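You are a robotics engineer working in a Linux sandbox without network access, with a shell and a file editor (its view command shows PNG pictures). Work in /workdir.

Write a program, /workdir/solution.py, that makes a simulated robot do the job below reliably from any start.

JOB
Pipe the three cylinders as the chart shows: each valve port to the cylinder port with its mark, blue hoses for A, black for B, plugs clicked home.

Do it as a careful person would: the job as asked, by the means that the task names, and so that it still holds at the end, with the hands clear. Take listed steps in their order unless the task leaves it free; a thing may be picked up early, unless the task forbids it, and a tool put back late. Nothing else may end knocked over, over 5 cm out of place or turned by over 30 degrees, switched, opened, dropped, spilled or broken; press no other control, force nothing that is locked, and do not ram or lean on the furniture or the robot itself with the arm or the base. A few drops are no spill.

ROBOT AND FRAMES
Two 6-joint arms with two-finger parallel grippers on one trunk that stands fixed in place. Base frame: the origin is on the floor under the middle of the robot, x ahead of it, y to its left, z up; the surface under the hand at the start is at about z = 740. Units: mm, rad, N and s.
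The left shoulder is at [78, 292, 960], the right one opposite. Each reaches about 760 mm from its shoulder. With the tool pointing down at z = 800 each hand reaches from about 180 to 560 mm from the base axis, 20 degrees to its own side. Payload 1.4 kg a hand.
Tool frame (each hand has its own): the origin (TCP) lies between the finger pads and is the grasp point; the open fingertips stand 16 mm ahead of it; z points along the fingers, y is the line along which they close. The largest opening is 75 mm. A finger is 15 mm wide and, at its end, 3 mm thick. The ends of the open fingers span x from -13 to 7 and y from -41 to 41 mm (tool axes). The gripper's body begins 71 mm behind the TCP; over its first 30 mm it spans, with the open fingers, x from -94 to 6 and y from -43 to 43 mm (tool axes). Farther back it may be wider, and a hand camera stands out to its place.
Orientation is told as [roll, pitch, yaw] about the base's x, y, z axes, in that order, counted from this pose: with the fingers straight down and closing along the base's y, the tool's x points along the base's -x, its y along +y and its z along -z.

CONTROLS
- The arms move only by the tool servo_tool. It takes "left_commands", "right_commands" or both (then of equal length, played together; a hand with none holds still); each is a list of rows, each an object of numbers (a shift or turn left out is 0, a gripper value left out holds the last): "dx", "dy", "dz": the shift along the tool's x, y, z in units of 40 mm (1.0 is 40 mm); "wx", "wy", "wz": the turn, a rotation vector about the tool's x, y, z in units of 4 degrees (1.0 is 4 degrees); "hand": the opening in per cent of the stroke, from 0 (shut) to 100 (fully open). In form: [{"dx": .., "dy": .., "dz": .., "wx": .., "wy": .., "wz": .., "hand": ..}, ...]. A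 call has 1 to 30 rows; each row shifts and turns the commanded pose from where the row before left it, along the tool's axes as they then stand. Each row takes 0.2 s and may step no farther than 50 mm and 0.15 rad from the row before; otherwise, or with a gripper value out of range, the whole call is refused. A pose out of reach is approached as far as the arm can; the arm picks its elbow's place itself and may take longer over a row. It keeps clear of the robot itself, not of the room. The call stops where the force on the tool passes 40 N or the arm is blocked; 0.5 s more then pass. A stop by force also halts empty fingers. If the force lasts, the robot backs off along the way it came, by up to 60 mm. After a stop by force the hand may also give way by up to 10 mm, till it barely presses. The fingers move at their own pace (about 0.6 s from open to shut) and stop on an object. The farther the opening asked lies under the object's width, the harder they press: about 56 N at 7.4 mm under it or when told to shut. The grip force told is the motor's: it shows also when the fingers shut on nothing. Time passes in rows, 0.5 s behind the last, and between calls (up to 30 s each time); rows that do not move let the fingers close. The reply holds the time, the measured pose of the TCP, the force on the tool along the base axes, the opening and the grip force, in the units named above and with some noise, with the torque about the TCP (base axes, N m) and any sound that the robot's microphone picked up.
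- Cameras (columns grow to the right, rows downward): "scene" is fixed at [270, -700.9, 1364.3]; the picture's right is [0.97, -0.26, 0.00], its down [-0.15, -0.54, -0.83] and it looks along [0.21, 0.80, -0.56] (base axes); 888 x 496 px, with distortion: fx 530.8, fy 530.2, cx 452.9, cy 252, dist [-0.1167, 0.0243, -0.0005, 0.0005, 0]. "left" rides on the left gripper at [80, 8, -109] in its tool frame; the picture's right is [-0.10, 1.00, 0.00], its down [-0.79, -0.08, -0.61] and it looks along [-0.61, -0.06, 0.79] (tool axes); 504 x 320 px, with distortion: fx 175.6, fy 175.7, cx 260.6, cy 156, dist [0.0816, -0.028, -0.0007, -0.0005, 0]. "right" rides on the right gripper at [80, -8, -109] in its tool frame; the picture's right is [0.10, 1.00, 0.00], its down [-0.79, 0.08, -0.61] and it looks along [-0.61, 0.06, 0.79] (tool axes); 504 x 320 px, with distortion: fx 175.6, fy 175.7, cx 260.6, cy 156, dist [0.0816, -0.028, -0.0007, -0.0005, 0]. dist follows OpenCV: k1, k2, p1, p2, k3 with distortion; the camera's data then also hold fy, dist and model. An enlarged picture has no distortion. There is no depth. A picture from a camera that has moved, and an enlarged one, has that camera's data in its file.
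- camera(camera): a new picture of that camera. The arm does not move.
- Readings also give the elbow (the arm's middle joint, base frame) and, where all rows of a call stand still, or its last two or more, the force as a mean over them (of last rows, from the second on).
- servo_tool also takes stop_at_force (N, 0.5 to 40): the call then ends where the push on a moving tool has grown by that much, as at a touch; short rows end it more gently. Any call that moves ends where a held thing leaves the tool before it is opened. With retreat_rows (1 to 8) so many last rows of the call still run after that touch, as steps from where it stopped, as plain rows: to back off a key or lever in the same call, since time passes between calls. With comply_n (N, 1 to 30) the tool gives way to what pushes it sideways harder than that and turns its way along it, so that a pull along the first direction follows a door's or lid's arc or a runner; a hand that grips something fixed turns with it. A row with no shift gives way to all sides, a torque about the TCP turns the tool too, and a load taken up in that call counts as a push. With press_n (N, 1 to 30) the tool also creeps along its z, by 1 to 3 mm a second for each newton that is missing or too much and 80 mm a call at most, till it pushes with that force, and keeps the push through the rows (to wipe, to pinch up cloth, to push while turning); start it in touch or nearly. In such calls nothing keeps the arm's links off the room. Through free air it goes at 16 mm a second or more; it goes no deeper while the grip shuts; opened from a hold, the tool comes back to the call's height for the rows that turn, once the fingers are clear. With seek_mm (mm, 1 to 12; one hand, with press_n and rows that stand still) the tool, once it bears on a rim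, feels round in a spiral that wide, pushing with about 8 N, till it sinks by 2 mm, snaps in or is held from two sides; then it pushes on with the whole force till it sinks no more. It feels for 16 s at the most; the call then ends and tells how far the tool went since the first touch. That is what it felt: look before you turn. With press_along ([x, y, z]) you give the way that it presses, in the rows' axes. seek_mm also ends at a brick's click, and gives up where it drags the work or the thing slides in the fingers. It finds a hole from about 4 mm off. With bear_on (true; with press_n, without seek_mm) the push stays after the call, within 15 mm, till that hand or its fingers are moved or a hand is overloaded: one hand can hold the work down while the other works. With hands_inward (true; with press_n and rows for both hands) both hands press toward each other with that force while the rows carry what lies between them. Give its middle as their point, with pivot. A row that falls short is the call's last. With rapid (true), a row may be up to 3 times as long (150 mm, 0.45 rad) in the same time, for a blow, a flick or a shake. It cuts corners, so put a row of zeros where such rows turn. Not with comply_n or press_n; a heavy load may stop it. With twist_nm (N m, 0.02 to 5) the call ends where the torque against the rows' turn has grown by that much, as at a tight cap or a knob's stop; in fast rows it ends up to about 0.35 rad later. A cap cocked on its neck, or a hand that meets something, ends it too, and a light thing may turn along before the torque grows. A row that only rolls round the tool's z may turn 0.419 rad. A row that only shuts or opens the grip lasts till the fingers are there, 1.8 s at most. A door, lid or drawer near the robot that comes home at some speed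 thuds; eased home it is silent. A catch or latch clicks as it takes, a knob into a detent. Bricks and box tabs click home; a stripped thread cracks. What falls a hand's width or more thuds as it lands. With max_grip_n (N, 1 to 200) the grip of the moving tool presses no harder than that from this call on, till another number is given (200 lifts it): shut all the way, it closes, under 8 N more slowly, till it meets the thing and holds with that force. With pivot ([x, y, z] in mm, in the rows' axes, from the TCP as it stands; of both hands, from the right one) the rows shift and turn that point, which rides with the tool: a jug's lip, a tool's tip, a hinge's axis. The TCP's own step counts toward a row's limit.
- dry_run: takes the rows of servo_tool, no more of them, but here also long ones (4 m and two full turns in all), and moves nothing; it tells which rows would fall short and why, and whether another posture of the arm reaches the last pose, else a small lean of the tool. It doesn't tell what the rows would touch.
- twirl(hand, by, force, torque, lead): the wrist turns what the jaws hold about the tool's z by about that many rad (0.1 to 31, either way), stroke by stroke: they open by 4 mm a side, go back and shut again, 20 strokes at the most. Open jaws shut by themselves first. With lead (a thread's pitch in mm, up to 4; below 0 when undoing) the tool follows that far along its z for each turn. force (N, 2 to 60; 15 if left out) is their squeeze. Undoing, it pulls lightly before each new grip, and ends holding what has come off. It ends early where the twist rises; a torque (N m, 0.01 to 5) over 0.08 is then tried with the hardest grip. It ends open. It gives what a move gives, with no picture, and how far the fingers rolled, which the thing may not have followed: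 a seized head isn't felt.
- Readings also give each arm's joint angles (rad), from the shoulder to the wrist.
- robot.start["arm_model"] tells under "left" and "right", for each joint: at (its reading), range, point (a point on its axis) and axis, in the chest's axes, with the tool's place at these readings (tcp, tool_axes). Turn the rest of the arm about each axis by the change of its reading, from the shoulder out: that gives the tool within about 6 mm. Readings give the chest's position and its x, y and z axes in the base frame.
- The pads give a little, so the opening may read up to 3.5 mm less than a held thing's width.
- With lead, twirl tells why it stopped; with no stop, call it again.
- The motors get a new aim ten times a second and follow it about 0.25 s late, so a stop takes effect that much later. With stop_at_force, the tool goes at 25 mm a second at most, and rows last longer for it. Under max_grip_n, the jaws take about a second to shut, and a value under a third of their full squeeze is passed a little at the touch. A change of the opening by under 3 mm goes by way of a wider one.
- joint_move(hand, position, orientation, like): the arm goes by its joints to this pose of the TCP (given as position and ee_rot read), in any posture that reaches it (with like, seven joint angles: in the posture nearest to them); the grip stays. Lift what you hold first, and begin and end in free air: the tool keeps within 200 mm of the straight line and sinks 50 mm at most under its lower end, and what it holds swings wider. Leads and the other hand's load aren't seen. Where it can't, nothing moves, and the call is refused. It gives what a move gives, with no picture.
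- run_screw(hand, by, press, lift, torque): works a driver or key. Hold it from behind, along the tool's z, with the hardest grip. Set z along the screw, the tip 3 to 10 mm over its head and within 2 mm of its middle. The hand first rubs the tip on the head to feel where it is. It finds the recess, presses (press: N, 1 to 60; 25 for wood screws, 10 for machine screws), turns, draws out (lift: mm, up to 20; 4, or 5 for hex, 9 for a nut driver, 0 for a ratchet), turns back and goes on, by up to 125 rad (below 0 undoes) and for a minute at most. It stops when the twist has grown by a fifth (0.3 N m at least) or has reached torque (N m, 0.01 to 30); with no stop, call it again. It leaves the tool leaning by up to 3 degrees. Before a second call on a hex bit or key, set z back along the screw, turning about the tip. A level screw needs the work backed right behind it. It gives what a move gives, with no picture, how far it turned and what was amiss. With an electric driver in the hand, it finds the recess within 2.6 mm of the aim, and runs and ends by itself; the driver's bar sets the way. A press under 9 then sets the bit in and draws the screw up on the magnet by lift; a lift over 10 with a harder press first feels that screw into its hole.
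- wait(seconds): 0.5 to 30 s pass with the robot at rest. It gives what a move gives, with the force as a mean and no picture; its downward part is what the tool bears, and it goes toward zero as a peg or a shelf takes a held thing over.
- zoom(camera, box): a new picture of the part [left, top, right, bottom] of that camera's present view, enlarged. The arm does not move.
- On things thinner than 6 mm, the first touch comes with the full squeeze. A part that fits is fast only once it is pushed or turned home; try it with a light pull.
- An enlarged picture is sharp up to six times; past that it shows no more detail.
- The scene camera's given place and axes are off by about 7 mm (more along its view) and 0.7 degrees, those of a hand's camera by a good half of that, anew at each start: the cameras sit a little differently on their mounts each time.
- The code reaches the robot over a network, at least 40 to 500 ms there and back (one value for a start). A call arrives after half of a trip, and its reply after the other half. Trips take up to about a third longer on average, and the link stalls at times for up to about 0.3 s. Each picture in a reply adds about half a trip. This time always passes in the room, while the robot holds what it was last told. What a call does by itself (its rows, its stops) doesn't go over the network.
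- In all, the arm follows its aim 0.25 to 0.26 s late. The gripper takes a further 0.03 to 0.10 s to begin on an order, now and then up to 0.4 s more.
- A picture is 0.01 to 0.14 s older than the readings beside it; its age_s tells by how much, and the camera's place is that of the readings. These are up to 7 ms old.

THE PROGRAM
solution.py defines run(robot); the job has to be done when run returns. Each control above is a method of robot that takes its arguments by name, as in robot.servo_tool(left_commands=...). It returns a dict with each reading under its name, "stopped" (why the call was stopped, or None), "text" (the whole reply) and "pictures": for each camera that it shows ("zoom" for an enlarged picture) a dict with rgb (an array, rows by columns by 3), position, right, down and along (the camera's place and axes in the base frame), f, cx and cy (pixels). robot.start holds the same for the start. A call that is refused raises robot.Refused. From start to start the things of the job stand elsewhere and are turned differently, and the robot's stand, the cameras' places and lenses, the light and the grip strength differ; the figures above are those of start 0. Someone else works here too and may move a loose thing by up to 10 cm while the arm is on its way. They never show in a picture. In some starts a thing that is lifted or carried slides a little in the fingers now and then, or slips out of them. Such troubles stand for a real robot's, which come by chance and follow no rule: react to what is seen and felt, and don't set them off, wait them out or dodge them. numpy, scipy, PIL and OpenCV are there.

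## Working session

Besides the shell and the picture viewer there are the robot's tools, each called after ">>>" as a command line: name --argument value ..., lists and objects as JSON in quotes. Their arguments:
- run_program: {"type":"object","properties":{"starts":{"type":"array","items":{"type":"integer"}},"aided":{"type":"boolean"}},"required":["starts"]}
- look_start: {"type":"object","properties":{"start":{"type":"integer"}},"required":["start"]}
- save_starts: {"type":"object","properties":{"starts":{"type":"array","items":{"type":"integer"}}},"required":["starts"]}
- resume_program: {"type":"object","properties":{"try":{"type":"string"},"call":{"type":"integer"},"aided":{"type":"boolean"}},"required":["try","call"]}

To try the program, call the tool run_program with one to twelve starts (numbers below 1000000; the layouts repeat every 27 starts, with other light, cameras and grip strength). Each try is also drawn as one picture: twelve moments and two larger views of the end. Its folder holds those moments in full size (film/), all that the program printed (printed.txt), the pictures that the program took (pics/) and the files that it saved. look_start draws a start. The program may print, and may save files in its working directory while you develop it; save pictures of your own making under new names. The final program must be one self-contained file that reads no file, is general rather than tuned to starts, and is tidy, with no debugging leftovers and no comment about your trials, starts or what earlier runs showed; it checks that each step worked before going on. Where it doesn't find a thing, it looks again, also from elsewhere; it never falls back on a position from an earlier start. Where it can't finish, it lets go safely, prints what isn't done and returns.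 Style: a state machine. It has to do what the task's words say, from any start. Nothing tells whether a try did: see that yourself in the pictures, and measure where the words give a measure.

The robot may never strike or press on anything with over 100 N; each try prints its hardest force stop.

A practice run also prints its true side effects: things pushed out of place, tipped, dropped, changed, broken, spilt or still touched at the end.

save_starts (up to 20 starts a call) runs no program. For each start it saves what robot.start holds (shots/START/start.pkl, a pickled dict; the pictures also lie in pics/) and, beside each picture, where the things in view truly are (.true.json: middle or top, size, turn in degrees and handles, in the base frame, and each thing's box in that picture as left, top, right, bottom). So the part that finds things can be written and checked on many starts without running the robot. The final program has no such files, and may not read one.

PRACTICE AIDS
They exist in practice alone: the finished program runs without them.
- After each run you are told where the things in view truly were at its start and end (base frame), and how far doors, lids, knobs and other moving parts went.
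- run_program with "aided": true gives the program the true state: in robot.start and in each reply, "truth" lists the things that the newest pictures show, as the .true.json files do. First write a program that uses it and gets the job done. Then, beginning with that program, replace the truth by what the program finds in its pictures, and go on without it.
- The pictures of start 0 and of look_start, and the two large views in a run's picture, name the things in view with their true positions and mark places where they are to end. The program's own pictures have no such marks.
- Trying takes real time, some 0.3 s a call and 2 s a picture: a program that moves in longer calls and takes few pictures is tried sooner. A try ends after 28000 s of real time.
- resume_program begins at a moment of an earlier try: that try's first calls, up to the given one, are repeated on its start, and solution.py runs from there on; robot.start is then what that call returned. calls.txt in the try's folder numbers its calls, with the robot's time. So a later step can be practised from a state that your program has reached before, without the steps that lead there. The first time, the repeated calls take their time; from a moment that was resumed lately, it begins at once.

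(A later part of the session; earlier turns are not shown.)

```bash
cd /workdir/dev; cat src/g_job.py
```

```text
# ---------------------------------------------------------------- the job

STEM = STEM_TIP - HEX_END
STAND_OFF = 18.0
SURE_PLUG = 0.8
MAX_TROUBLES = 14
MAX_MOVES = 30
SURVEY_TILES = {STROKE: ((0, 0, 176, 112), (164, 0, 340, 112), (328, 0, 504, 112), (172, 84, 348, 196)),
                0: ((60, 84, 250, 205), (270, 84, 460, 205))}
SURVEY_PLACES = ((-225, 20, 275), (-205, 200, 245), (-205, -200, 245), (-170, 90, 200), (-170, -90, 200))
CALIBRATION_VIEWS = (((-90, 280, 150), 0, 30, (0, 272, 50)), ((-130, 300, 160), 55, 25, (0, 344, 50)),
                     ((-150, 80, 170), -65, 30, (0, 0, 60)), ((-60, 50, 130), 0, 30, (0, 50, 60)))
MAX_TRIES = 7


def name(port):
    return ' '.join(port)


class Piping:
    """A state machine: each state does one step, checks it and returns the next state."""

    def __init__(self, robot):
        self.robot, self.random = robot, np.random.default_rng(0)
        self.arms = [Arm(robot, side) for side in ('right', 'left')]
        self.arm = self.arms[1]
        self.plugged, self.plugs, self.hoses, self.misses, self.tables = set(), [], [], [], []
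        self.planner, self.move, self.overview, self.held, self.home, self.tries = None, None, None, None, None, 0
        self.offset, self.fumbles, self.troubles = np.zeros(3), 0, 0

    def run(self):
        state = self.calibrate
        while state is not None:
            try:
                state = state()
            except (Trouble, self.robot.Refused) as trouble:
                print(f'{state.__name__}: {trouble}')
                self.troubles += 1
                state = self.recover if self.troubles < MAX_TROUBLES + 5 else None
            if state in (self.calibrate, self.survey) and (self.troubles >= MAX_TROUBLES or len(self.misses) >= MAX_MOVES):
                state = None
        self.finish()

    # ---- moves

    def anchored(self, pose):
        """The pose, drawn in as far as a held plug's hose needs if its other end is plugged."""
        if self.held is None or other_port(self.move.port) not in self.plugged:
            return pose
        way = carried(pose @ self.held, -X * BOOT_END) - carried(home_pose(other_port(self.move.port)), -X * BOOT_END)
        return shifted(pose, -unit(way) * max(np.linalg.norm(way) - HOSE_REACH, 0))

    def travel(self, goal, opening=None):
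        """Takes the working arm to the goal, by way of higher places if the straight way is not clear."""
        arm, room = self.arm, Room(self.plugged)
        arm.take_up_aim()
        arm.correction = np.eye(4)
        start, width = arm.pose(), max(arm.opening, opening or 0)
        margin = min(15, room.clearance(arm, start, width), room.clearance(arm, goal, width)) - 2
        first, last = (self.anchored(frame((min(pose[0, 3], -120), pose[1, 3], max(pose[2, 3], 150)), pose[:3, :3]))
                       for pose in (start, goal))
        drawn_in = shifted(start, [-25, 40 * arm.sign, 60])
        for detour in ([], [last], [first], [first, last], [shifted(start, 50 * Z), shifted(goal, 50 * Z)], [drawn_in]):
            if all(arm.solve(pose, margin=0.05) is not None for pose in detour):
                passed = [arm.pose(joints) for joints in arm.path([*detour, goal], 15)]
                if all(room.clearance(arm, pose, width) > margin
                       and pose[2, 3] > min(start[2, 3], goal[2, 3]) - 15 for pose in passed):
                    return self.go(*detour, goal, opening=opening)
        raise Trouble(f'the {arm.side} arm has no clear way')

    def go(self, *poses, **manner):
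        if not self.arm.move(*poses, **manner):
            raise Trouble(f'the {self.arm.side} arm was held back on its way')

    def steer(self, goal, point, tolerance, step):
        """Moves until a point of the tool is on the line along which it has to go on."""
        for _ in range(5):
            self.go(goal, step=step)
            miss = carried(self.arm.pose(), point) - carried(goal, point)
            if np.linalg.norm(miss * ([0.3, 1, 1] if self.held is not None else [1, 1, 0.3])) < tolerance:
                break

    def close_on(self, grasp, depth=2):
        """From above the thing: goes down until the fingertips touch the table, and shuts them."""
        arm = self.arm
        self.steer(grasp.pose(22), np.zeros(3), 1.2, step=20)
        arm.move(grasp.pose(-depth), step=9, learn=False)
        arm.push(grasp.pose(grasp.rise(16) - grasp.rise(grasp.opening()) - depth), -Z, [2] * 4, opening=0)

    def let_go(self, retreat):
        self.arm.ease()
        self.arm.set_fingers(26)
        self.held, self.arm.towing, self.fumbles = None, False, 0
        self.arm.move(retreat, step=18, learn=False)

    def check_grip(self):
        if self.arm.opening < 12:
            raise Trouble('the plug slipped from the fingers')

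    def park(self):
        arm = self.arm
        self.travel(inverse(arm.rig()) @ frame((240, arm.sign * 420, 990), tool_axes(0, 0.25)), STROKE)

    def switch_to(self, arm):
        if arm is not self.arm:
            self.park()
            self.arm = arm

    def look_at_rig(self, pose, point):
        self.travel(pose, STROKE)
        pictures = [Picture(self.arm), close_up(self.arm, point, 3)]
        return locate(self.arm, pictures, rig_edges(self.plugged), self.random)

    # ---- states

    def calibrate(self):
        """Each arm finds its own fingers, then the rig, and looks at it from several sides."""
        for arm, other in (self.arms, self.arms[::-1]):
            if len(arm.calibration.views) >= 3:
                continue
            self.switch_to(arm)
            if not arm.calibration.views:
                find_fingers(arm, Picture(arm), self.random)
                if other.calibration.views:
                    arm.calibration.expect(slice(0, 4), other.calibration.values[:4], [10, 10, 6, 0.02])
            mirror = np.array([1, arm.sign, 1])
            poses = [frame(mirror * place, tool_axes(0, 0.4)) for place in (
                (-110, 90, 230), (-150, 60, 220), (-120, 200, 220), (-130, -40, 230), (-70, 130, 230))]
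            if not any(arm.solve(pose) is not None and self.look_at_rig(pose, [0, pose[1, 3], 60]) for pose in poses):
                raise Trouble('the rig is not in sight')
            for place, heading, tilt, point in CALIBRATION_VIEWS:
                pose = frame(mirror * place, tool_axes(np.radians(heading * arm.sign), np.radians(tilt)))
                if arm.solve(pose) is not None:
                    self.look_at_rig(pose, mirror * point)
            if len(arm.calibration.views) < 3:
                raise Trouble('the rig was made out in too few views')
        return self.survey

    def survey(self):
        """Maps the table, from another place each time, until there is a move to make."""
        if len(self.plugged) == len(PORTS):
            return self.inspect
        if len(self.tables) == len(SURVEY_PLACES):
            raise Trouble('no plug can be taken')
        place = np.array(SURVEY_PLACES[len(self.tables)]) * [1, self.arm.sign, 1]
        for arm, tilt in ((arm, tilt) for arm in sorted(self.arms, key=lambda arm: arm is not self.arm)
                          for tilt in (0.12, 0.2, 0.3)):
            pose = frame(place, tool_axes(0.1 * arm.sign, tilt))
            if arm.solve(pose) is not None and (abs(place[1]) < 50 or arm.sign * place[1] > 0):
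                break
        else:
            raise Trouble('no arm reaches the place to look from')
        self.switch_to(arm)
        self.travel(pose, STROKE)
        pictures = [Picture(arm)] + [Picture(arm, box) for box in SURVEY_TILES[STROKE]]
        locate(arm, pictures, rig_edges(self.plugged), self.random)
        arm.set_fingers(0)
        pictures += [Picture(arm, box) for box in SURVEY_TILES[0]]
        if not self.tables:
            self.plugs = []
        self.tables.append(
            TableMap([(picture, arm.camera(picture.joints)) for picture in pictures[::-1]], (-330, -560), (20, 560)))
        return self.count

    def unseen(self, colour):
        """How many loose plugs of this colour have not been found."""
        return (sum(colour_of(port) == colour for port in PORTS if port not in self.plugged)
                - sum(plug.colour == colour for plug in self.plugs))

    def count(self):
        """Finds the loose plugs on the newest map; takes a closer look at what only may be one."""
        arm, table, looks = self.arm, self.tables[-1], 0
        for plug in sorted(table.plugs('blue', self.random) + table.plugs('black', self.random),
                           key=lambda plug: -plug.score):
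            if self.unseen(plug.colour) > 0 and plug.score > 0.4 and looks < 10 and stands_apart(plug, self.plugs):
                if plug.score < SURE_PLUG:
                    looks += 1
                    view, spine = View(arm), carried(inverse(arm.camera()) @ plug.pose(), np.outer((-22, 0, 27), X))
                    if not view.shows(view.pixels(spine), 0).all():
                        arm.set_fingers(STROKE * (arm.opening < STROKE / 2))
                    plug = examine(arm, plug, self.random)
                if plug is not None and stands_apart(plug, self.plugs):
                    self.plugs.append(plug)
        return self.plan

    def plan(self):
        """Works out which ends belong together and chooses the next move."""
        hoses = []
        for colour in COLOURS.values():
            ends = [plug for plug in self.plugs if plug.colour == colour] + [
                port for port in self.plugged if colour_of(port) == colour and other_port(port) not in self.plugged]
            hoses += find_hoses(self.tables, colour, ends, self.unseen(colour), self.hoses)
        self.planner = Planner(self.arms, self.plugged, self.tables[0], self.plugs, hoses, self.misses)
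        self.move = self.planner.choose(may_drag=len(self.tables) > 1)
        if self.move is None:
            return self.survey
        self.hoses, self.tables = remembered(hoses, self.hoses), []
        self.misses.append(self.move.grasp)
        self.switch_to(self.move.grasp.arm)
        self.travel(self.move.grasp.pose(HOVER), self.move.grasp.opening())
        self.overview = Picture(self.arm)
        locate(self.arm, [self.overview], rig_edges(self.plugged), self.random)
        return self.pick if self.move.port else self.drag

    def drag(self):
        """Takes a hose, and draws it over the table until its plug lies where it can be taken."""
        arm, piece = self.arm, self.move.grasp.plug
        table = TableMap([(self.overview, arm.camera(self.overview.joints))], (-330, -560), (20, 560))
        grasp = replace(self.move.grasp, plug=table.centred(piece))
        if not grasp.fits(self.planner.room):
            raise Trouble('there is no room to take the hose')
        self.close_on(grasp, depth=4)
        if arm.opening > 6.5:
            raise Trouble(f'the fingers shut to {arm.opening:.0f} mm, not on one hose')
        arm.towing = True
        arm.move(grasp.pose(45), replace(grasp, plug=self.move.spot).pose(50), learn=False)
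        low = arm.pose()
        low[2, 3] = 40 if low[0, 3] < -60 else low[2, 3]
        arm.move(low, learn=False)
        self.let_go(shifted(low, HOVER * Z))
        return self.survey

    def pick(self):
        """Looks at the plug from close by, takes it and lifts it."""
        arm, grasp = self.arm, self.move.grasp
        plug = examine(arm, grasp.plug, self.random)
        if plug is None:
            raise Trouble('the plug is not where it was seen')
        grasp = next((option for option in (replace(grasp, plug=plug), self.planner.grasp(plug, arm, not grasp.forward()))
                      if option is not None and option.fits(self.planner.room)), None)
        if grasp is None:
            raise Trouble('there is no room to take the plug')
        if (grasp.swing, grasp.lean) != (self.move.grasp.swing, self.move.grasp.lean):
            arm.move(grasp.pose(HOVER), opening=grasp.opening())
        self.close_on(grasp)
        if not 13 < arm.opening < 18.2:
            raise Trouble(f'the fingers shut to {arm.opening:.0f} mm, not on the plug alone')
        self.held, arm.towing = grasp.held(), True
        self.go(self.anchored(grasp.pose(HOVER)))
        self.check_grip()
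        return self.lay_down if self.move.spot else self.hoist if self.move.landing else self.align

    def hoist(self):
        """Lifts the plug until its hose hangs free of all that lay over it, then lays the hose back on top."""
        arm, landing = self.arm, self.move.landing
        rise, arc = hoisting(self.move.grasp, landing)
        self.hoses = [hose for hose in self.hoses if self.move.grasp.plug not in hose.ends]
        self.go(*rise, learn=False)
        arm.towing = False
        self.go(*arc, step=16, learn=False)
        self.check_grip()
        self.hoses.append(Hose((self.move.grasp.plug, landing), None, NO_LINK))
        arm.towing = True
        return self.align

    def lay_down(self):
        """Lays the held plug on the chosen spot, to be taken anew."""
        spot = self.move.grasp.at(self.move.spot)
        self.travel(self.anchored(spot.pose(50)))
        self.arm.move(spot.pose(2), step=18, learn=False)
        self.let_go(shifted(self.arm.pose(), HOVER * Z))
        self.relink(self.move.spot)
        return self.survey

    def relink(self, end):
        """Notes where the plug that was taken is now."""
        for hose in self.hoses:
            hose.ends = tuple(end if old is self.move.grasp.plug else old for old in hose.ends)

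    def sight(self, learn=True):
        """Sees how the held plug sits in the fingers, and where the hand is before the rig."""
        arm = self.arm
        self.check_grip()
        close = close_up(arm, carried(arm.pose() @ self.held, 5 * X), 5.5)
        hidden, close.hidden = close.hidden, np.zeros_like(close.hidden)
        for doubt in (spread([4.5, 0.8, 3], [3, 8, 2]), spread([6, 1, 4], [3, 15, 3])):
            held, agreement = fit_plug(close, arm.true_mount(), self.move.grasp.plug.colour, self.held, doubt, self.random)
            if agreement > PLUG_AGREEMENT:
                break
        else:
            raise Trouble('the plug is not made out in the fingers')
        self.held, close.hidden = unrolled(held, self.held), hidden
        pictures = [Picture(arm), close_up(arm, PORTS[self.move.port], 2.2), close]
        for picture in pictures:
            picture.hide(carried(inverse(arm.true_mount()) @ self.held, grid((-45, 16), (-10, 10), (-10, 10))))
        return locate(arm, pictures, rig_edges(self.plugged), self.random, learn)

    def aim(self):
        """Chooses how the held plug is to lie in its port."""
        self.home = insertion(self.arm, self.move.port, self.held, Room(self.plugged))
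        if self.home is None:
            raise Trouble(f'the plug sits too badly in the fingers for {name(self.move.port)}')

    def tool_at(self, depth):
        """The tool's pose with the stem so deep in the port."""
        return self.home @ frame(X * (depth - STEM)) @ inverse(self.held)

    def tip(self):
        """Where the stem's tip is, from the mouth of the port."""
        return carried(self.arm.pose() @ self.held, X * STEM_TIP) - PORTS[self.move.port]

    def align(self):
        """Brings the plug before its port, and sees exactly how both lie."""
        self.aim()
        self.travel(self.anchored(shifted(self.tool_at(-STAND_OFF), [-35, 0, 35])))
        for gap in (STAND_OFF, STAND_OFF + 20):
            self.steer(self.tool_at(-gap), np.zeros(3), 5, step=15)
            if self.sight():
                self.aim()
                self.tries, self.offset = 0, 0.6 * Z
                return self.enter
        raise Trouble('the rig is not made out from before the port')

    def enter(self):
        """Slides the stem into the bore, and looks whether it is in. If it has met the rim instead,
        the next aim allows for how far off it was."""
        arm, correction = self.arm, self.arm.correction
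        arm.sounds = ''
        self.steer(shifted(self.tool_at(-4), self.offset), carried(self.held, X * STEM_TIP), 0.8, step=7)
        arm.move(shifted(self.tool_at(9), self.offset), step=3.5, learn=False)
        arm.push(shifted(self.tool_at(11), self.offset), X, (2, 4, 5, 5))
        seen, tip = self.sight(learn=False), self.tip()
        arm.correction = correction
        if 'snap' in arm.sounds or seen and tip[0] > 4 and np.linalg.norm(tip[1:]) < 2.5:
            return self.press
        miss = seen * tip + self.random.normal(0, 0.3 * self.tries, 3)
        self.offset = np.clip(self.offset - 0.8 * miss, -9, 9) * [0, 1, 1]
        return self.back_out

    def back_out(self):
        self.arm.move(shifted(self.arm.pose(), -X * (max(self.tip()[0], 0) + 14)), step=7, learn=False)
        self.arm.take_up_aim()
        self.tries += 1
        if self.tries == MAX_TRIES:
            raise Trouble(f'the plug does not go into {name(self.move.port)}')
        self.aim()
        return self.enter

    def press(self):
        """Pushes the plug, harder each time, until it is heard to snap home."""
        arm = self.arm
        for force in (24, 28):
            arm.push(shifted(self.tool_at(STEM + 2), self.offset / 2), X, [*np.arange(8, force + 1, 2), force])
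            arm.push(arm.pose(), X, (8, 2))
            if 'snap' in arm.sounds:
                return self.release
        return self.back_out

    def release(self):
        self.plugged.add(self.move.port)
        self.relink(self.move.port)
        self.let_go(shifted(self.arm.pose(), [-12, 0, 60]))
        return self.confirm

    def confirm(self):
        """Sees that the plug has stayed in its port."""
        if stands_empty(self.arm, self.move.port, self.random):
            self.plugged.remove(self.move.port)
            raise Trouble(f'the plug has come out of {name(self.move.port)}')
        self.misses, self.troubles = [], 0
        return self.survey

    def inspect(self):
        """Looks at every port once more, in case a later move has drawn a plug out."""
        for arm in sorted(self.arms, key=lambda arm: arm is not self.arm):
            self.switch_to(arm)
            for across in arm.sign * np.array([50, 270]):
                pose = frame((-110, across, 215), tool_axes(0, TILT))
                if arm.solve(pose) is not None and self.look_at_rig(pose, [0, across, 60]):
                    self.plugged -= {port for port in PORTS if abs(PORTS[port][1] - across) < 80
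                                     and stands_empty(arm, port, self.random)}
        return None if len(self.plugged) == len(PORTS) else self.survey

    def recover(self):
        """Frees the hand, a held plug being laid on the table first, and starts over from a fresh look."""
        arm, pose = self.arm, self.arm.pose()
        self.tables, self.fumbles = [], self.fumbles + 1
        if self.held is not None and arm.opening > 12 and self.fumbles < 4:
            grasp, plug = self.move.grasp, pose @ self.held
            move = self.planner.handover(grasp.plug, self.move.port, [grasp]) if self.fumbles == 1 else None
            below = Plug(grasp.plug.colour, np.clip(plug[:2, 3], *OPEN_TABLE), np.arctan2(plug[1, 0], plug[0, 0]))
            self.move.spot = below if self.fumbles > 1 else grasp.plug if move is None else move.spot
            if pose[0, 3] > -70 and pose[2, 3] > 40:
                arm.move(shifted(pose, -30 * X), step=10, learn=False)
            return self.lay_down
        if pose[2, 3] < HOVER or arm.towing:
            up = pose[:3, :3] @ [-np.sin(TILT), 0, -np.cos(TILT)]
            retreats = [shifted(pose, HOVER * up + aside) for aside in (0, [-15, 30 * arm.sign, 0], [-40, 70 * arm.sign, 0])]
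            self.let_go(next((retreat for retreat in retreats if arm.solve(retreat, margin=0.05) is not None), pose))
        self.fumbles = 0
        return self.calibrate

    def finish(self):
        """Takes both hands clear and tells what is left."""
        try:
            self.park()
        except (Trouble, self.robot.Refused) as trouble:
            print(f'finish: {trouble}')
        left = [name(port) for port in PORTS if port not in self.plugged]
        print('Not done: no plug is home in ' + ', '.join(left) if left else 'All six hoses are piped.')


def run(robot):
    Piping(robot).run()
```

```bash
cd /workdir/dev; cat src/a_geom.py src/b_arm.py
```

```text
"""Pipes three cylinders to a valve block with six push-in hoses.

Places are given in the rig's frame: its origin lies on the table under the middle of the
valve block's face, x runs into the ports, y to the left and z up. Lengths are in mm.
"""
from dataclasses import dataclass, replace
from functools import lru_cache
from itertools import combinations

import cv2
import numpy as np
from scipy.ndimage import map_coordinates
from scipy.spatial.transform import Rotation

X, Y, Z = np.eye(3)
TOOL_DOWN = np.diag([-1.0, 1.0, -1.0])


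# ---------------------------------------------------------------- geometry

def rotation(vector):
    return cv2.Rodrigues(np.asarray(vector, float))[0]


def rotation_vector(matrix):
    return cv2.Rodrigues(np.ascontiguousarray(matrix))[0].ravel()


def frame(place=(0, 0, 0), axes=np.eye(3)):
    pose = np.eye(4)
    pose[:3, :3], pose[:3, 3] = axes, place
    return pose


def level_frame(place, heading):
    return frame(place, rotation(Z * heading))


def inverse(pose):
    return frame(-pose[:3, 3] @ pose[:3, :3], pose[:3, :3].T)


def carried(pose, points):
    return np.asarray(points, float) @ pose[:3, :3].T + pose[:3, 3]


def shifted(pose, shift):
    return frame(pose[:3, 3] + shift, pose[:3, :3])


def twist_frame(twist, centre):
    """The motion that turns by twist[3:] about centre and shifts by twist[:3]."""
    turn = rotation(twist[3:])
    return frame(centre - turn @ centre + twist[:3], turn)


def twist_between(start, end):
    return np.r_[end[:3, 3] - start[:3, 3], rotation_vector(end[:3, :3] @ start[:3, :3].T)]


def unrolled(pose, like):
    """The pose, rolled about its x axis until it lies as much like the other as it can."""
    relative = pose[:3, :3].T @ like[:3, :3]
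    return pose @ frame(axes=rotation(X * np.arctan2(relative[2, 1], relative[1, 1])))


def spread(shift, degrees):
    """The covariance of a twist with these standard deviations."""
    return np.diag(np.r_[np.ones(3) * shift, np.ones(3) * np.radians(degrees)] ** 2)


def unit(vectors):
    return vectors / (np.linalg.norm(vectors, axis=-1, keepdims=True) + 1e-12)


def grid(*axes):
    return np.stack(np.meshgrid(*axes), -1).reshape(-1, len(axes))


def distances_along(points):
    return np.r_[0, np.cumsum(np.linalg.norm(np.diff(points, axis=0), axis=1))]


def wrapped(angle):
    return (angle + np.pi) % (2 * np.pi) - np.pi


def tool_axes(heading, tilt):
    """Fingers down, then tilted forward, then turned to the heading."""
    return rotation(Z * heading) @ rotation(-Y * tilt) @ TOOL_DOWN


class Trouble(Exception):
    """A step that cannot be carried out as things stand."""


# ---------------------------------------------------------------- arms

JOINTS = [0, 1, 3, 4, 5, 6]
STIFFNESS = np.array([80.0, 80.0, 80.0, 10.0, 10.0, 10.0])
FRICTION_LAG = np.radians([0.45, 1.05, 0.9, 0.85, 0.6, 0.6])
MAX_DROOP = np.radians([2.5, 2.5, 2.5, 7, 7, 3])
MAX_SHORTFALL = 32.0
READY_POSTURE = np.array([0.0, 0.6, 1.6, 0.5, np.pi / 2, 0.0])
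JOINT_MARGIN = np.array([[0.1, 0.1, 0.7, 0.1, 0.15, 0.07], [0.1, 0.1, 0.25, 0.1, 0.15, 0.07]])
STROKE = 75.0
OFFSETS, SAG, MOUNT = slice(4, 10), slice(10, 16), slice(16, 22)


class Chain:
    """An arm's kinematics in the base frame, as its readings tell them."""

    def __init__(self, model, chest):
        self.zero = np.array(model['at'])[JOINTS]
        self.low, self.high = np.array(model['range'])[JOINTS].T
        self.points = np.array(model['point'])[JOINTS] + chest
        self.axes = unit(np.array(model['axis'])[JOINTS])
        axes = Rotation.from_matrix(np.array(model['tool_axes']).T).as_matrix()
        self.tool = frame(np.array(model['tcp']) + chest, axes)
        self.ready = self.forward(READY_POSTURE)
        self.start_levers = self.jacobian(self.zero)[1][:3]

    def forward(self, joints):
        """The tool's pose, with each joint's axis and a point on it."""
        turn, shift, axes, points = np.eye(3), np.zeros(3), [], []
        for axis, point, angle in zip(self.axes, self.points, joints - self.zero):
            axes.append(turn @ axis)
            points.append(turn @ point + shift)
            turn = turn @ rotation(axis * angle)
            shift = points[-1] - turn @ point
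        return frame(shift, turn) @ self.tool, np.array(axes), np.array(points)

    def jacobian(self, joints, point=None):
        pose, axes, points = self.forward(joints)
        point = pose[:3, 3] if point is None else point
        return pose, np.vstack([np.cross(axes, point - points).T, axes.T])

    def weight_torques(self, joints):
        """Roughly the torque (N m) that the arm's weight puts on each joint."""
        pose, axes, points = self.forward(joints)
        centres = np.array([(points[1] + points[2]) / 2, (points[2] + points[3]) / 2,
                            (points[3] + points[4]) / 2, points[4], carried(pose, [-44, 0, -100])])
        borne = np.triu(np.ones((6, 6)))[:, 1:] * [1.2, 1.0, 0.45, 0.4, 0.7]
        levers = borne @ centres - borne.sum(1)[:, None] * points
        return (np.cross(levers, -Z) * axes).sum(1) * 9.81e-3

    def seed(self, goal):
        """Joint angles that face the goal, as a start for the inverse kinematics."""
        pose, axes, points = self.ready
        wrist, ready_wrist = (carried(p, [0, 0, -170]) - points[0] for p in (goal, pose))
        swing = np.arctan2(wrist[1], wrist[0]) - np.arctan2(ready_wrist[1], ready_wrist[0])
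        roll = np.arctan2(goal[1, 1], goal[0, 1]) - np.arctan2(pose[1, 1], pose[0, 1]) - swing
        joints = READY_POSTURE.copy()
        joints[0] += wrapped(swing) * np.sign(axes[0, 2])
        joints[5] += wrapped(roll) * np.sign(axes[5, 2])
        return joints

    def backward(self, goal, joints):
        """The joint angles near the given ones that reach the goal, or None."""
        scale = np.array([1, 1, 1, 200, 200, 200.0])
        for _ in range(30):
            pose, jacobian = self.jacobian(joints)
            error, jacobian = twist_between(pose, goal) * scale, jacobian * scale[:, None]
            if np.linalg.norm(error) < 0.02:
                return joints
            step = np.linalg.solve(jacobian.T @ jacobian + 25 * np.eye(6), jacobian.T @ error)
            joints = joints + step * min(1.0, 0.4 / np.abs(step).max())
        return None

    def allows(self, joints, margin):
        return np.all(np.array([joints - self.low, self.high - joints]) > margin)


class Arm:
    """One arm: where it truly is, by the calibration, and moves that allow for its soft joints."""

    def __init__(self, robot, side):
        self.robot, self.side, self.calibration = robot, side, Calibration()
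        self.sign = 1 if side == 'left' else -1
        self.correction, self.sounds, self.towing = np.eye(4), '', False
        self.chain = Chain(robot.start['arm_model'][side], np.array(robot.start['chest position']))
        self.read(robot.start)
        self.aim, self.aim_known = self.reading, False
        self.lag, self.droop = FRICTION_LAG.copy(), np.zeros(6)
        self.mount = inverse(self.reading) @ camera_pose(robot.start['pictures'][side])

    def read(self, reply):
        axes = Rotation.from_euler('xyz', reply[self.side + '_ee_rot']).as_matrix() @ TOOL_DOWN
        self.reading = frame(reply[self.side + '_position'], axes)
        self.angles = reply[self.side + '_joint angles']
        self.joints = self.joints_at(self.reading)
        self.opening = reply[self.side + '_finger_gap']
        self.sounds += str(reply.get('heard', ''))

    def joints_at(self, reading):
        told = np.array(self.angles)[JOINTS]
        joints = self.chain.backward(reading, told)
        return told if joints is None else joints

    def true_joints(self, joints):
        values = self.calibration.values
        return joints + values[OFFSETS] + values[SAG] * self.chain.weight_torques(joints)

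    def rig(self):
        """The rig's pose in the frame of this arm's kinematics, corrected by the last look from nearby."""
        values = self.calibration.values
        return level_frame(values[:3] + self.chain.start_levers @ values[OFFSETS], values[3]) @ self.correction

    def pose(self, joints=None):
        """The tool's true pose in the rig's frame."""
        joints = self.joints if joints is None else joints
        return inverse(self.rig()) @ self.chain.forward(self.true_joints(joints))[0]

    def true_mount(self):
        return twist_frame(self.calibration.values[MOUNT], np.zeros(3)) @ self.mount

    def camera(self, joints=None):
        return self.pose(joints) @ self.true_mount()

    def solve(self, pose, near=None, margin=JOINT_MARGIN):
        """The joint readings at which the tool truly has this pose, or None if out of reach."""
        goal = self.rig() @ pose
        true = self.chain.backward(goal, self.chain.seed(goal) if near is None else near)
        if true is None:
            return None
        joints = 2 * true - self.true_joints(true)
        joints = joints + true - self.true_joints(joints)
        return joints if self.chain.allows(joints, margin) else None

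    def play(self, aims, opening=None):
        """Sends the motors through these joint angles. False if the robot stopped on the way."""
        rows = []
        for joints in aims:
            pose = self.chain.forward(np.clip(joints, self.chain.low + 0.01, self.chain.high - 0.01))[0]
            shift = pose[:3, 3] - self.aim[:3, 3]
            turn = rotation_vector(self.aim[:3, :3].T @ pose[:3, :3])
            count = int(max(np.linalg.norm(shift) / 48, np.linalg.norm(turn) / 0.145)) + 1
            for k in range(count):
                axes = self.aim[:3, :3] @ rotation(turn * k / count)
                values = np.r_[shift @ axes / 40, np.degrees(turn) / 4] / count
                rows.append(dict(zip(('dx', 'dy', 'dz', 'wx', 'wy', 'wz'), values.tolist())))
            self.aim = pose
        if opening is not None:
            rows[0]['hand'] = 100 * opening / STROKE
        return self.send(rows)

    def send(self, rows):
        for first in range(0, len(rows), 30):
            reply = self.robot.servo_tool(**{self.side + '_commands': rows[first:first + 30]})
            self.read(reply)
            if reply['stopped'] or 'out of reach' in reply['text']:
                self.aim, self.aim_known = self.reading, False
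                return False
        return True

    def take_up_aim(self):
        """In free air: makes the commanded pose a known one again, as after a stop."""
        if not self.aim_known:
            aim = self.reading
            turn = Rotation.from_matrix(aim[:3, :3] @ TOOL_DOWN).as_euler('xyz')
            self.read(self.robot.joint_move(hand=self.side, position=aim[:3, 3].tolist(),
                                            orientation=turn.tolist(), like=list(self.angles)))
            self.aim, self.aim_known = aim, True

    def path(self, poses, step):
        """Joint angles along straight legs through the poses, slowing down at the end."""
        path = [self.joints]
        for goal in poses:
            first, last = path[-1], self.solve(goal, margin=0.03)
            if last is None:
                raise Trouble(f'a place is out of the {self.side} arm\'s reach')
            start = self.pose(first)
            twist = twist_between(start, goal)
            count = int(max(np.linalg.norm(twist[:3]) / step, np.linalg.norm(twist[3:]) / 0.12,
                            np.abs(last - first).max() / 0.14)) + 1
            shares = np.arange(1, count + 1) / count
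            if goal is poses[-1] and np.linalg.norm(twist[:3]) / count > 10:
                shares = np.r_[shares[:-1], 1 - 0.45 / count, 1 - 0.15 / count, 1]
            leg = [first]
            for share in shares[:-1]:
                between = twist_frame(twist * share, start[:3, 3]) @ start
                leg.append(self.solve(between, leg[-1], margin=0.03))
                if leg[-1] is None:
                    break
            if leg[-1] is None or np.abs(leg[-1] - last).max() > 0.4:
                leg = [first] + [first + (last - first) * share for share in shares[:-1]]
            path += leg[1:] + [last]

    def move(self, *poses, step=35.0, opening=None, learn=True):
        """Goes through the poses, each joint led by as much as friction holds it back. With a hose
        in tow it goes a short way at a time. False if the arm is stopped or held back."""
        path = self.path(poses, min(step, 18) if self.towing else step)
        earlier = path[np.maximum(np.arange(1, len(path)) - 2, 0)]
        steps = np.diff(path, axis=0)
        ways = np.clip((steps + 0.3 * (path[1:] - earlier)) / np.radians(0.1), -1, 1)
        ways = np.vstack([0.8 * ways[0], ways, ways[-1]])
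        path = np.vstack([path, path[-1]])
        for part in np.array_split(np.arange(len(path)), max(len(path) // 4, 1) if self.towing and step > 10 else 1):
            if not self.play(path[part] + self.droop + self.lag * ways[part], opening):
                return False
            if np.linalg.norm((self.pose() - self.pose(path[part[-1]]))[:3, 3]) > MAX_SHORTFALL:
                self.ease()
                return False
        if learn and self.aim_known:
            way = ways[-1] * (np.abs(ways[-1]) == 1)
            miss = (path[-1] - self.joints) * np.abs(way)
            self.droop = np.clip(self.droop + 0.6 * miss, -MAX_DROOP, MAX_DROOP)
            self.lag = np.clip(self.lag + 0.17 * np.clip(miss, -0.015, 0.015) * way, 0.5 * FRICTION_LAG, 1.7 * FRICTION_LAG)
        return True

    def push(self, pose, direction, forces, opening=None):
        """Holds the pose while it pushes along the direction with each of the forces (N) in turn."""
        joints = self.solve(pose, self.joints, margin=0.0)
        if joints is None:
            raise Trouble(f'the {self.side} arm is at a joint limit')
        jacobian = self.chain.jacobian(joints)[1]
        torques = jacobian[:3].T @ (self.rig()[:3, :3] @ direction) / 1000
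        ways = np.clip(np.linalg.solve(jacobian, np.r_[direction, 0, 0, 0]) / 5e-4, -1, 1)
        return self.play([joints + self.droop + self.lag * ways * np.sign(force) + torques * force / STIFFNESS
                          for force in forces], opening)

    def ease(self):
        """Lets the joints rest where they are."""
        self.droop = np.clip(self.droop, -FRICTION_LAG / 2, FRICTION_LAG / 2)
        self.play([self.joints + self.droop])

    def set_fingers(self, opening):
        self.send([{'hand': 100 * opening / STROKE}, {'dx': 0.0}])
```

```bash
cd /workdir/dev; cat t41.py; cat pl.py; cat st.py; cat hooks.py; nproc; free -g
```

```text
from fake import *
import cProfile,pstats
R=Run('025_start3')
for s in [s for s in surveys(R) if 130<s<229][:3]:
    M=survey_at(R,s);T=Trace(M,'black',('valve','1B'));r=T.onward();print(s,M.front,r[-1].round(),len(r));
    pts=np.array([[x,y] for x in range(-20,-330,-20) for y in range(20,100)]).reshape(-1,80,2);print(M.sample(T.gaps,pts).min(1).round(1))
print(M.sample(T.gaps,r)[::4].round(1))
from fake import *
import time
# pl.py run:picno[:h] ... offline planning on a recorded survey
ims=[];rnd=np.random.default_rng(0)
def F(e): return '?' if e is None else '%s(%.0f,%.0f,%.0f)'%(e.colour[:3],*e.place,np.degrees(e.heading)) if isinstance(e,Plug) else e[0][0]+e[1]
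for arg in sys.argv[1:]:
    n,k,*opt=arg.split(':');R=Run(n);first=[s for s in surveys(R) if s<=int(k)][-1]
    for i in R.kind('pic'):
        if i<first and (r:=R.get(i))['box'] is None: R.arms[r['side']].calibration.values=r['values']
    M=survey_at(R,first);P=[];plugged=M.plugged;un=lambda c:sum(colour_of(p)==c for p in PORTS if p not in plugged)-sum(p.colour==c for p in P)
    for p in sorted(M.plugs('blue',rnd)+M.plugs('black',rnd),key=lambda p:-p.score):
        if p.score>.715 and un(p.colour)>0 and stands_apart(p,P): P.append(p)
    t=time.time();H=[]
    for c in COLOURS.values(): H+=find_hoses([M],c,[p for p in P if p.colour==c]+[p for p in plugged if colour_of(p)==c and other_port(p) not in plugged],un(c),[])
    t1=time.time();PL=Planner(list(R.arms.values()),plugged,M,P,H,[]);m=PL.choose(True)
    print(arg,'%.1fs %.1fs'%(t1-t,time.time()-t1),*['%s-%s:%.0f'%(*map(F,h.ends),h.margin) for h in H if not all(isinstance(e,Plug) for e in h.ends)])
    im=mapimg(M,P,1.0,rgbmap(M))
    for h in H:
        for q in h.route: cv2.circle(im,M.f(q),1,(0,255,255),-1)
    if m:
        print('  ->',m.grasp.arm.side,F(m.grasp.plug),m.port and F(m.port),m.spot and F(m.spot),m.landing and F(m.landing),'c %.0f'%m.cost)
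        pts=[m.grasp.plug.place]+([m.landing.place] if m.landing is not None else [])+[m.spot.place if m.spot else PORTS[m.port][:2]]
        for a,b in zip(pts,pts[1:]): cv2.arrowedLine(im,M.f(a),M.f(b),(0,0,255),1,tipLength=.05)
    ims.append(label(im[:305,60:-60],arg))
mont(ims,'/workdir/v/a.png',1)
import sys,glob,re,collections
# one line per start: sequence of outcomes
for d in sorted(glob.glob('/workdir/runs/%s*'%sys.argv[1])):
    out=[]
    for l in open(d+'/dev.txt'):
        if l.startswith('HOME'): w=l.split();out.append(w[1]+('' if w[3]=='0' else '('+w[3]+')'))
        elif l.startswith('PLAN none'): out.append('-')
        elif l.startswith('PLAN') and ' None c' not in l: out.append('D' if 'DRAG' in l else 'H')
        elif re.match(r'\w+: ',l) and not l.startswith('Not'): out.append('['+l.strip().replace('the ','')[:44]+']')
        elif 'Traceback' in l: out.append('CRASH')
        elif l.startswith('END'): out.append(l.strip()[4:])
    s=[];
    for o in out:
        if s and s[-1][0]==o: s[-1][1]+=1
        else: s.append([o,1])
    t=' '.join(o+('x%d'%n if n>1 else '') for o,n in s);t=re.sub(r'(.{12,}?)\1{1,}',r'{\1}*',t)
    print(d.split('/')[-1],t)

# ======== development hooks
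import os as _os, pickle as _pk, sys as _sys, time as _time
np.set_printoptions(precision=1, suppress=True, linewidth=170)
_J=[None];_N=[0];_T0=_time.time();_CALLS=[0];_MOV=[];_TRUTH=[None]
_print=print
def print(*a,**k):
    with open('dev.txt','a') as f: _print(*a,file=f)
def note(kind,**kw):
    _os.makedirs('rec',exist_ok=True);_pk.dump(dict(kind=kind,call=_CALLS[0],**kw),open('rec/%04d_%s.pkl'%(_N[0],kind),'wb'));_N[0]+=1
class Spy:
    def __init__(s,r):
        s.r=r;s.start=r.start;s.Refused=r.Refused;s.last=None;note('start',start=r.start)
    def __getattr__(s,name):
        def f(**kw):
            s.last=getattr(s.r,name)(**kw);_CALLS[0]+=1
            if s.last.get('stopped') or 'out of reach' in s.last['text']: print('   !',_CALLS[0],name,str(s.last.get('stopped'))[:75],[l[:170] for l in s.last['text'].split('\n') if 'out of reach' in l])
            ex=[k for k in s.last if not k.startswith(('left','right','chest','stop','text','time','pictures','truth','taken')) and 'times' not in k]
            if ex: print('   extra',_CALLS[0],{k:s.last[k] for k in ex})
            return s.last
        return f
def _who():
    f=_sys._getframe(2)
    while f.f_code.co_name in('stands_empty','<setcomp>','close_up','examine','sight','_ex','<listcomp>'): f=f.f_back
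    return f.f_code.co_name
_pi=Picture.__init__
def _init(s,arm,box=None):
    _pi(s,arm,box);r=arm.robot.last;d=dict(list(r['pictures'].values())[0]);d['rgb']=cv2.imencode('.png',d['rgb'])[1]
    s.no=_N[0];s.truth=r.get('truth')
    note('pic',side=arm.side,box=box,data=d,opening=arm.opening,angles=arm.angles,corr=arm.correction,values=arm.calibration.values,cov=arm.calibration.covariance,by=_who(),truth=s.truth,plugged=set(_J[0].plugged),held=_J[0].held,port=_J[0].move and _J[0].move.port,colour=_J[0].move and _J[0].move.grasp.plug.colour,other={a.side:(a.calibration.values,) for a in _J[0].arms})
Picture.__init__=_init
_fit=Edges.fit;_Q=[]
def _f(s,*a,**k):
    r=_fit(s,*a,**k);_Q.append((r[2],round(float(r[3]),2)));return r
Edges.fit=_f
_loc=locate
def locate(arm,pictures,*a,**k):
    _Q.clear();arm.correction=np.eye(4);pred=arm.calibration.predict(arm,pictures[0].joints)[0];ok=_loc(arm,pictures,*a,**k);r=arm.camera(pictures[0].joints) if ok else None
    tw=None if r is None else twist_between(pred,r)*[1,1,1,57.3,57.3,57.3]
    note('loc',nos=[p.no for p in pictures],camera=r,values=arm.calibration.values,corr=arm.correction)
    print('   loc',pictures[0].no,_who(),arm.side,max(_Q,key=lambda q:q[0]*q[1]),tw);return ok
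_play=Arm.play
def _p(s,aims,opening=None):
    q0=s.joints;r=_play(s,aims,opening);_MOV.append(dict(side=s.side,q0=q0,aims=np.array(aims),q=s.joints,ok=r,known=s.aim_known,call=_CALLS[0],by=_sys._getframe(1).f_code.co_name,lag=s.lag,droop=s.droop));return r
Arm.play=_p

def _fmt(e): return '%s(%.0f,%.0f,%.0f|%.2f)'%(e.colour[:3],*e.place,np.degrees(e.heading),e.score) if isinstance(e,Plug) else e[0][0]+e[1]
def _wrap(n):
    f=getattr(Piping,n)
    def g(s):
        c=_CALLS[0];t=_time.time()
        if n in('pick','align','recover','drag','enter'): print(n,'call',c,'pic',_N[0])
        r=f(s)
        if n=='count': print('   count',len(s.plugs),'unseen',s.unseen('blue'),s.unseen('black'))
        if n=='release': print('HOME',_fmt(s.move.port),'tries',s.tries,'n',len(s.plugged))
        if n in('pick','drag'): print('   gap',s.arm.opening)
        return r
    g.__name__=n;setattr(Piping,n,g)
for _n in 'calibrate survey count drag hoist plan pick lay_down align enter back_out press release confirm inspect recover'.split(): _wrap(_n)
_ch=Planner.choose
def choose(s,*a,**k):
    t=_time.time();hoses=s.hoses;m=_ch(s,*a,**k);F=lambda e:'?' if e is None else _fmt(e)
    note('plan',hoses=[(h.ends,h.route,h.margin) for h in hoses] and [([(e.colour,e.place,e.heading,e.score,e.height,e.dip) if isinstance(e,Plug) else e for e in h.ends],h.route,h.margin) for h in hoses],args=(a,k))
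    if m is None: print('PLAN none',len(_J[0].tables),'pic',_N[0])
    else: print('PLAN %.0fs'%(_time.time()-t),m.grasp.arm.side,_fmt(m.grasp.plug),'sw %.0f ln %.0f gc %.1f'%(np.degrees(m.grasp.swing),np.degrees(m.grasp.lean),m.grasp.cost),'->',_fmt(m.port) if m.port else 'DRAG',m.spot and _fmt(m.spot),'c %.0f'%m.cost,'' if m.landing is None else 'land '+_fmt(m.landing),'pic',_N[0])
    print('   links',*['%s-%s:%.0f'%(*map(F,h.ends),h.margin) for h in hoses]);return m
Planner.choose=choose
_push=Arm.push
def _pu(s,pose,d,forces,**k):
    r=_push(s,pose,d,forces,**k);J=_J[0]
    if J.held is not None and d[0]: print('   push',forces[-1],carried(inverse(J.home)@s.pose()@J.held,X*STEM_TIP)-X*HEX_END,s.robot.last[s.side+'_force'],s.opening)
    return r
Arm.push=_pu
_steer=Piping.steer
def _st(s,goal,point,*a,**k):
    c=_CALLS[0];r=_steer(s,goal,point,*a,**k);print('   steer',_CALLS[0]-c,carried(s.arm.pose(),point)-carried(goal,point));return r
Piping.steer=_st
_fp=fit_plug
def fit_plug(picture,camera,colour,expected,doubt,random):
    r=_fp(picture,camera,colour,expected,doubt,random);w=_who();note('fit',no=picture.no,camera=camera,colour=colour,expected=expected,pose=r[0],score=r[1],by=w)
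    print('   fit',w,picture.no,'%.2f'%r[1],twist_between(np.eye(4),inverse(expected)@r[0])*[1,1,1,57.3,57.3,57.3],_EX[0] if w in('count','pick') else '');return r
_exa=examine;_EX=['']
def _ex(arm,plug,random):
    _EX[0]=_fmt(plug);return _exa(arm,plug,random)
examine=_ex
_si=Piping.sight
def sight(s,**k):
    r=_si(s,**k);print('   tip',s.tip(),r);return r
Piping.sight=sight
def run(robot):
    J=_J[0]=Piping(Spy(robot))
    try: J.run()
    except BaseException:
        import traceback;print(traceback.format_exc());_print(traceback.format_exc()[-600:])
    _pk.dump(_MOV,open('moves.pkl','wb'));print('END calls',_CALLS[0],'real %.0f'%(_time.time()-_T0));_print(len(J.plugged),'plugged')
2
               total        used        free      shared  buff/cache   available
Mem:               3           0           3           0           0           3
Swap:              0           0           0
```

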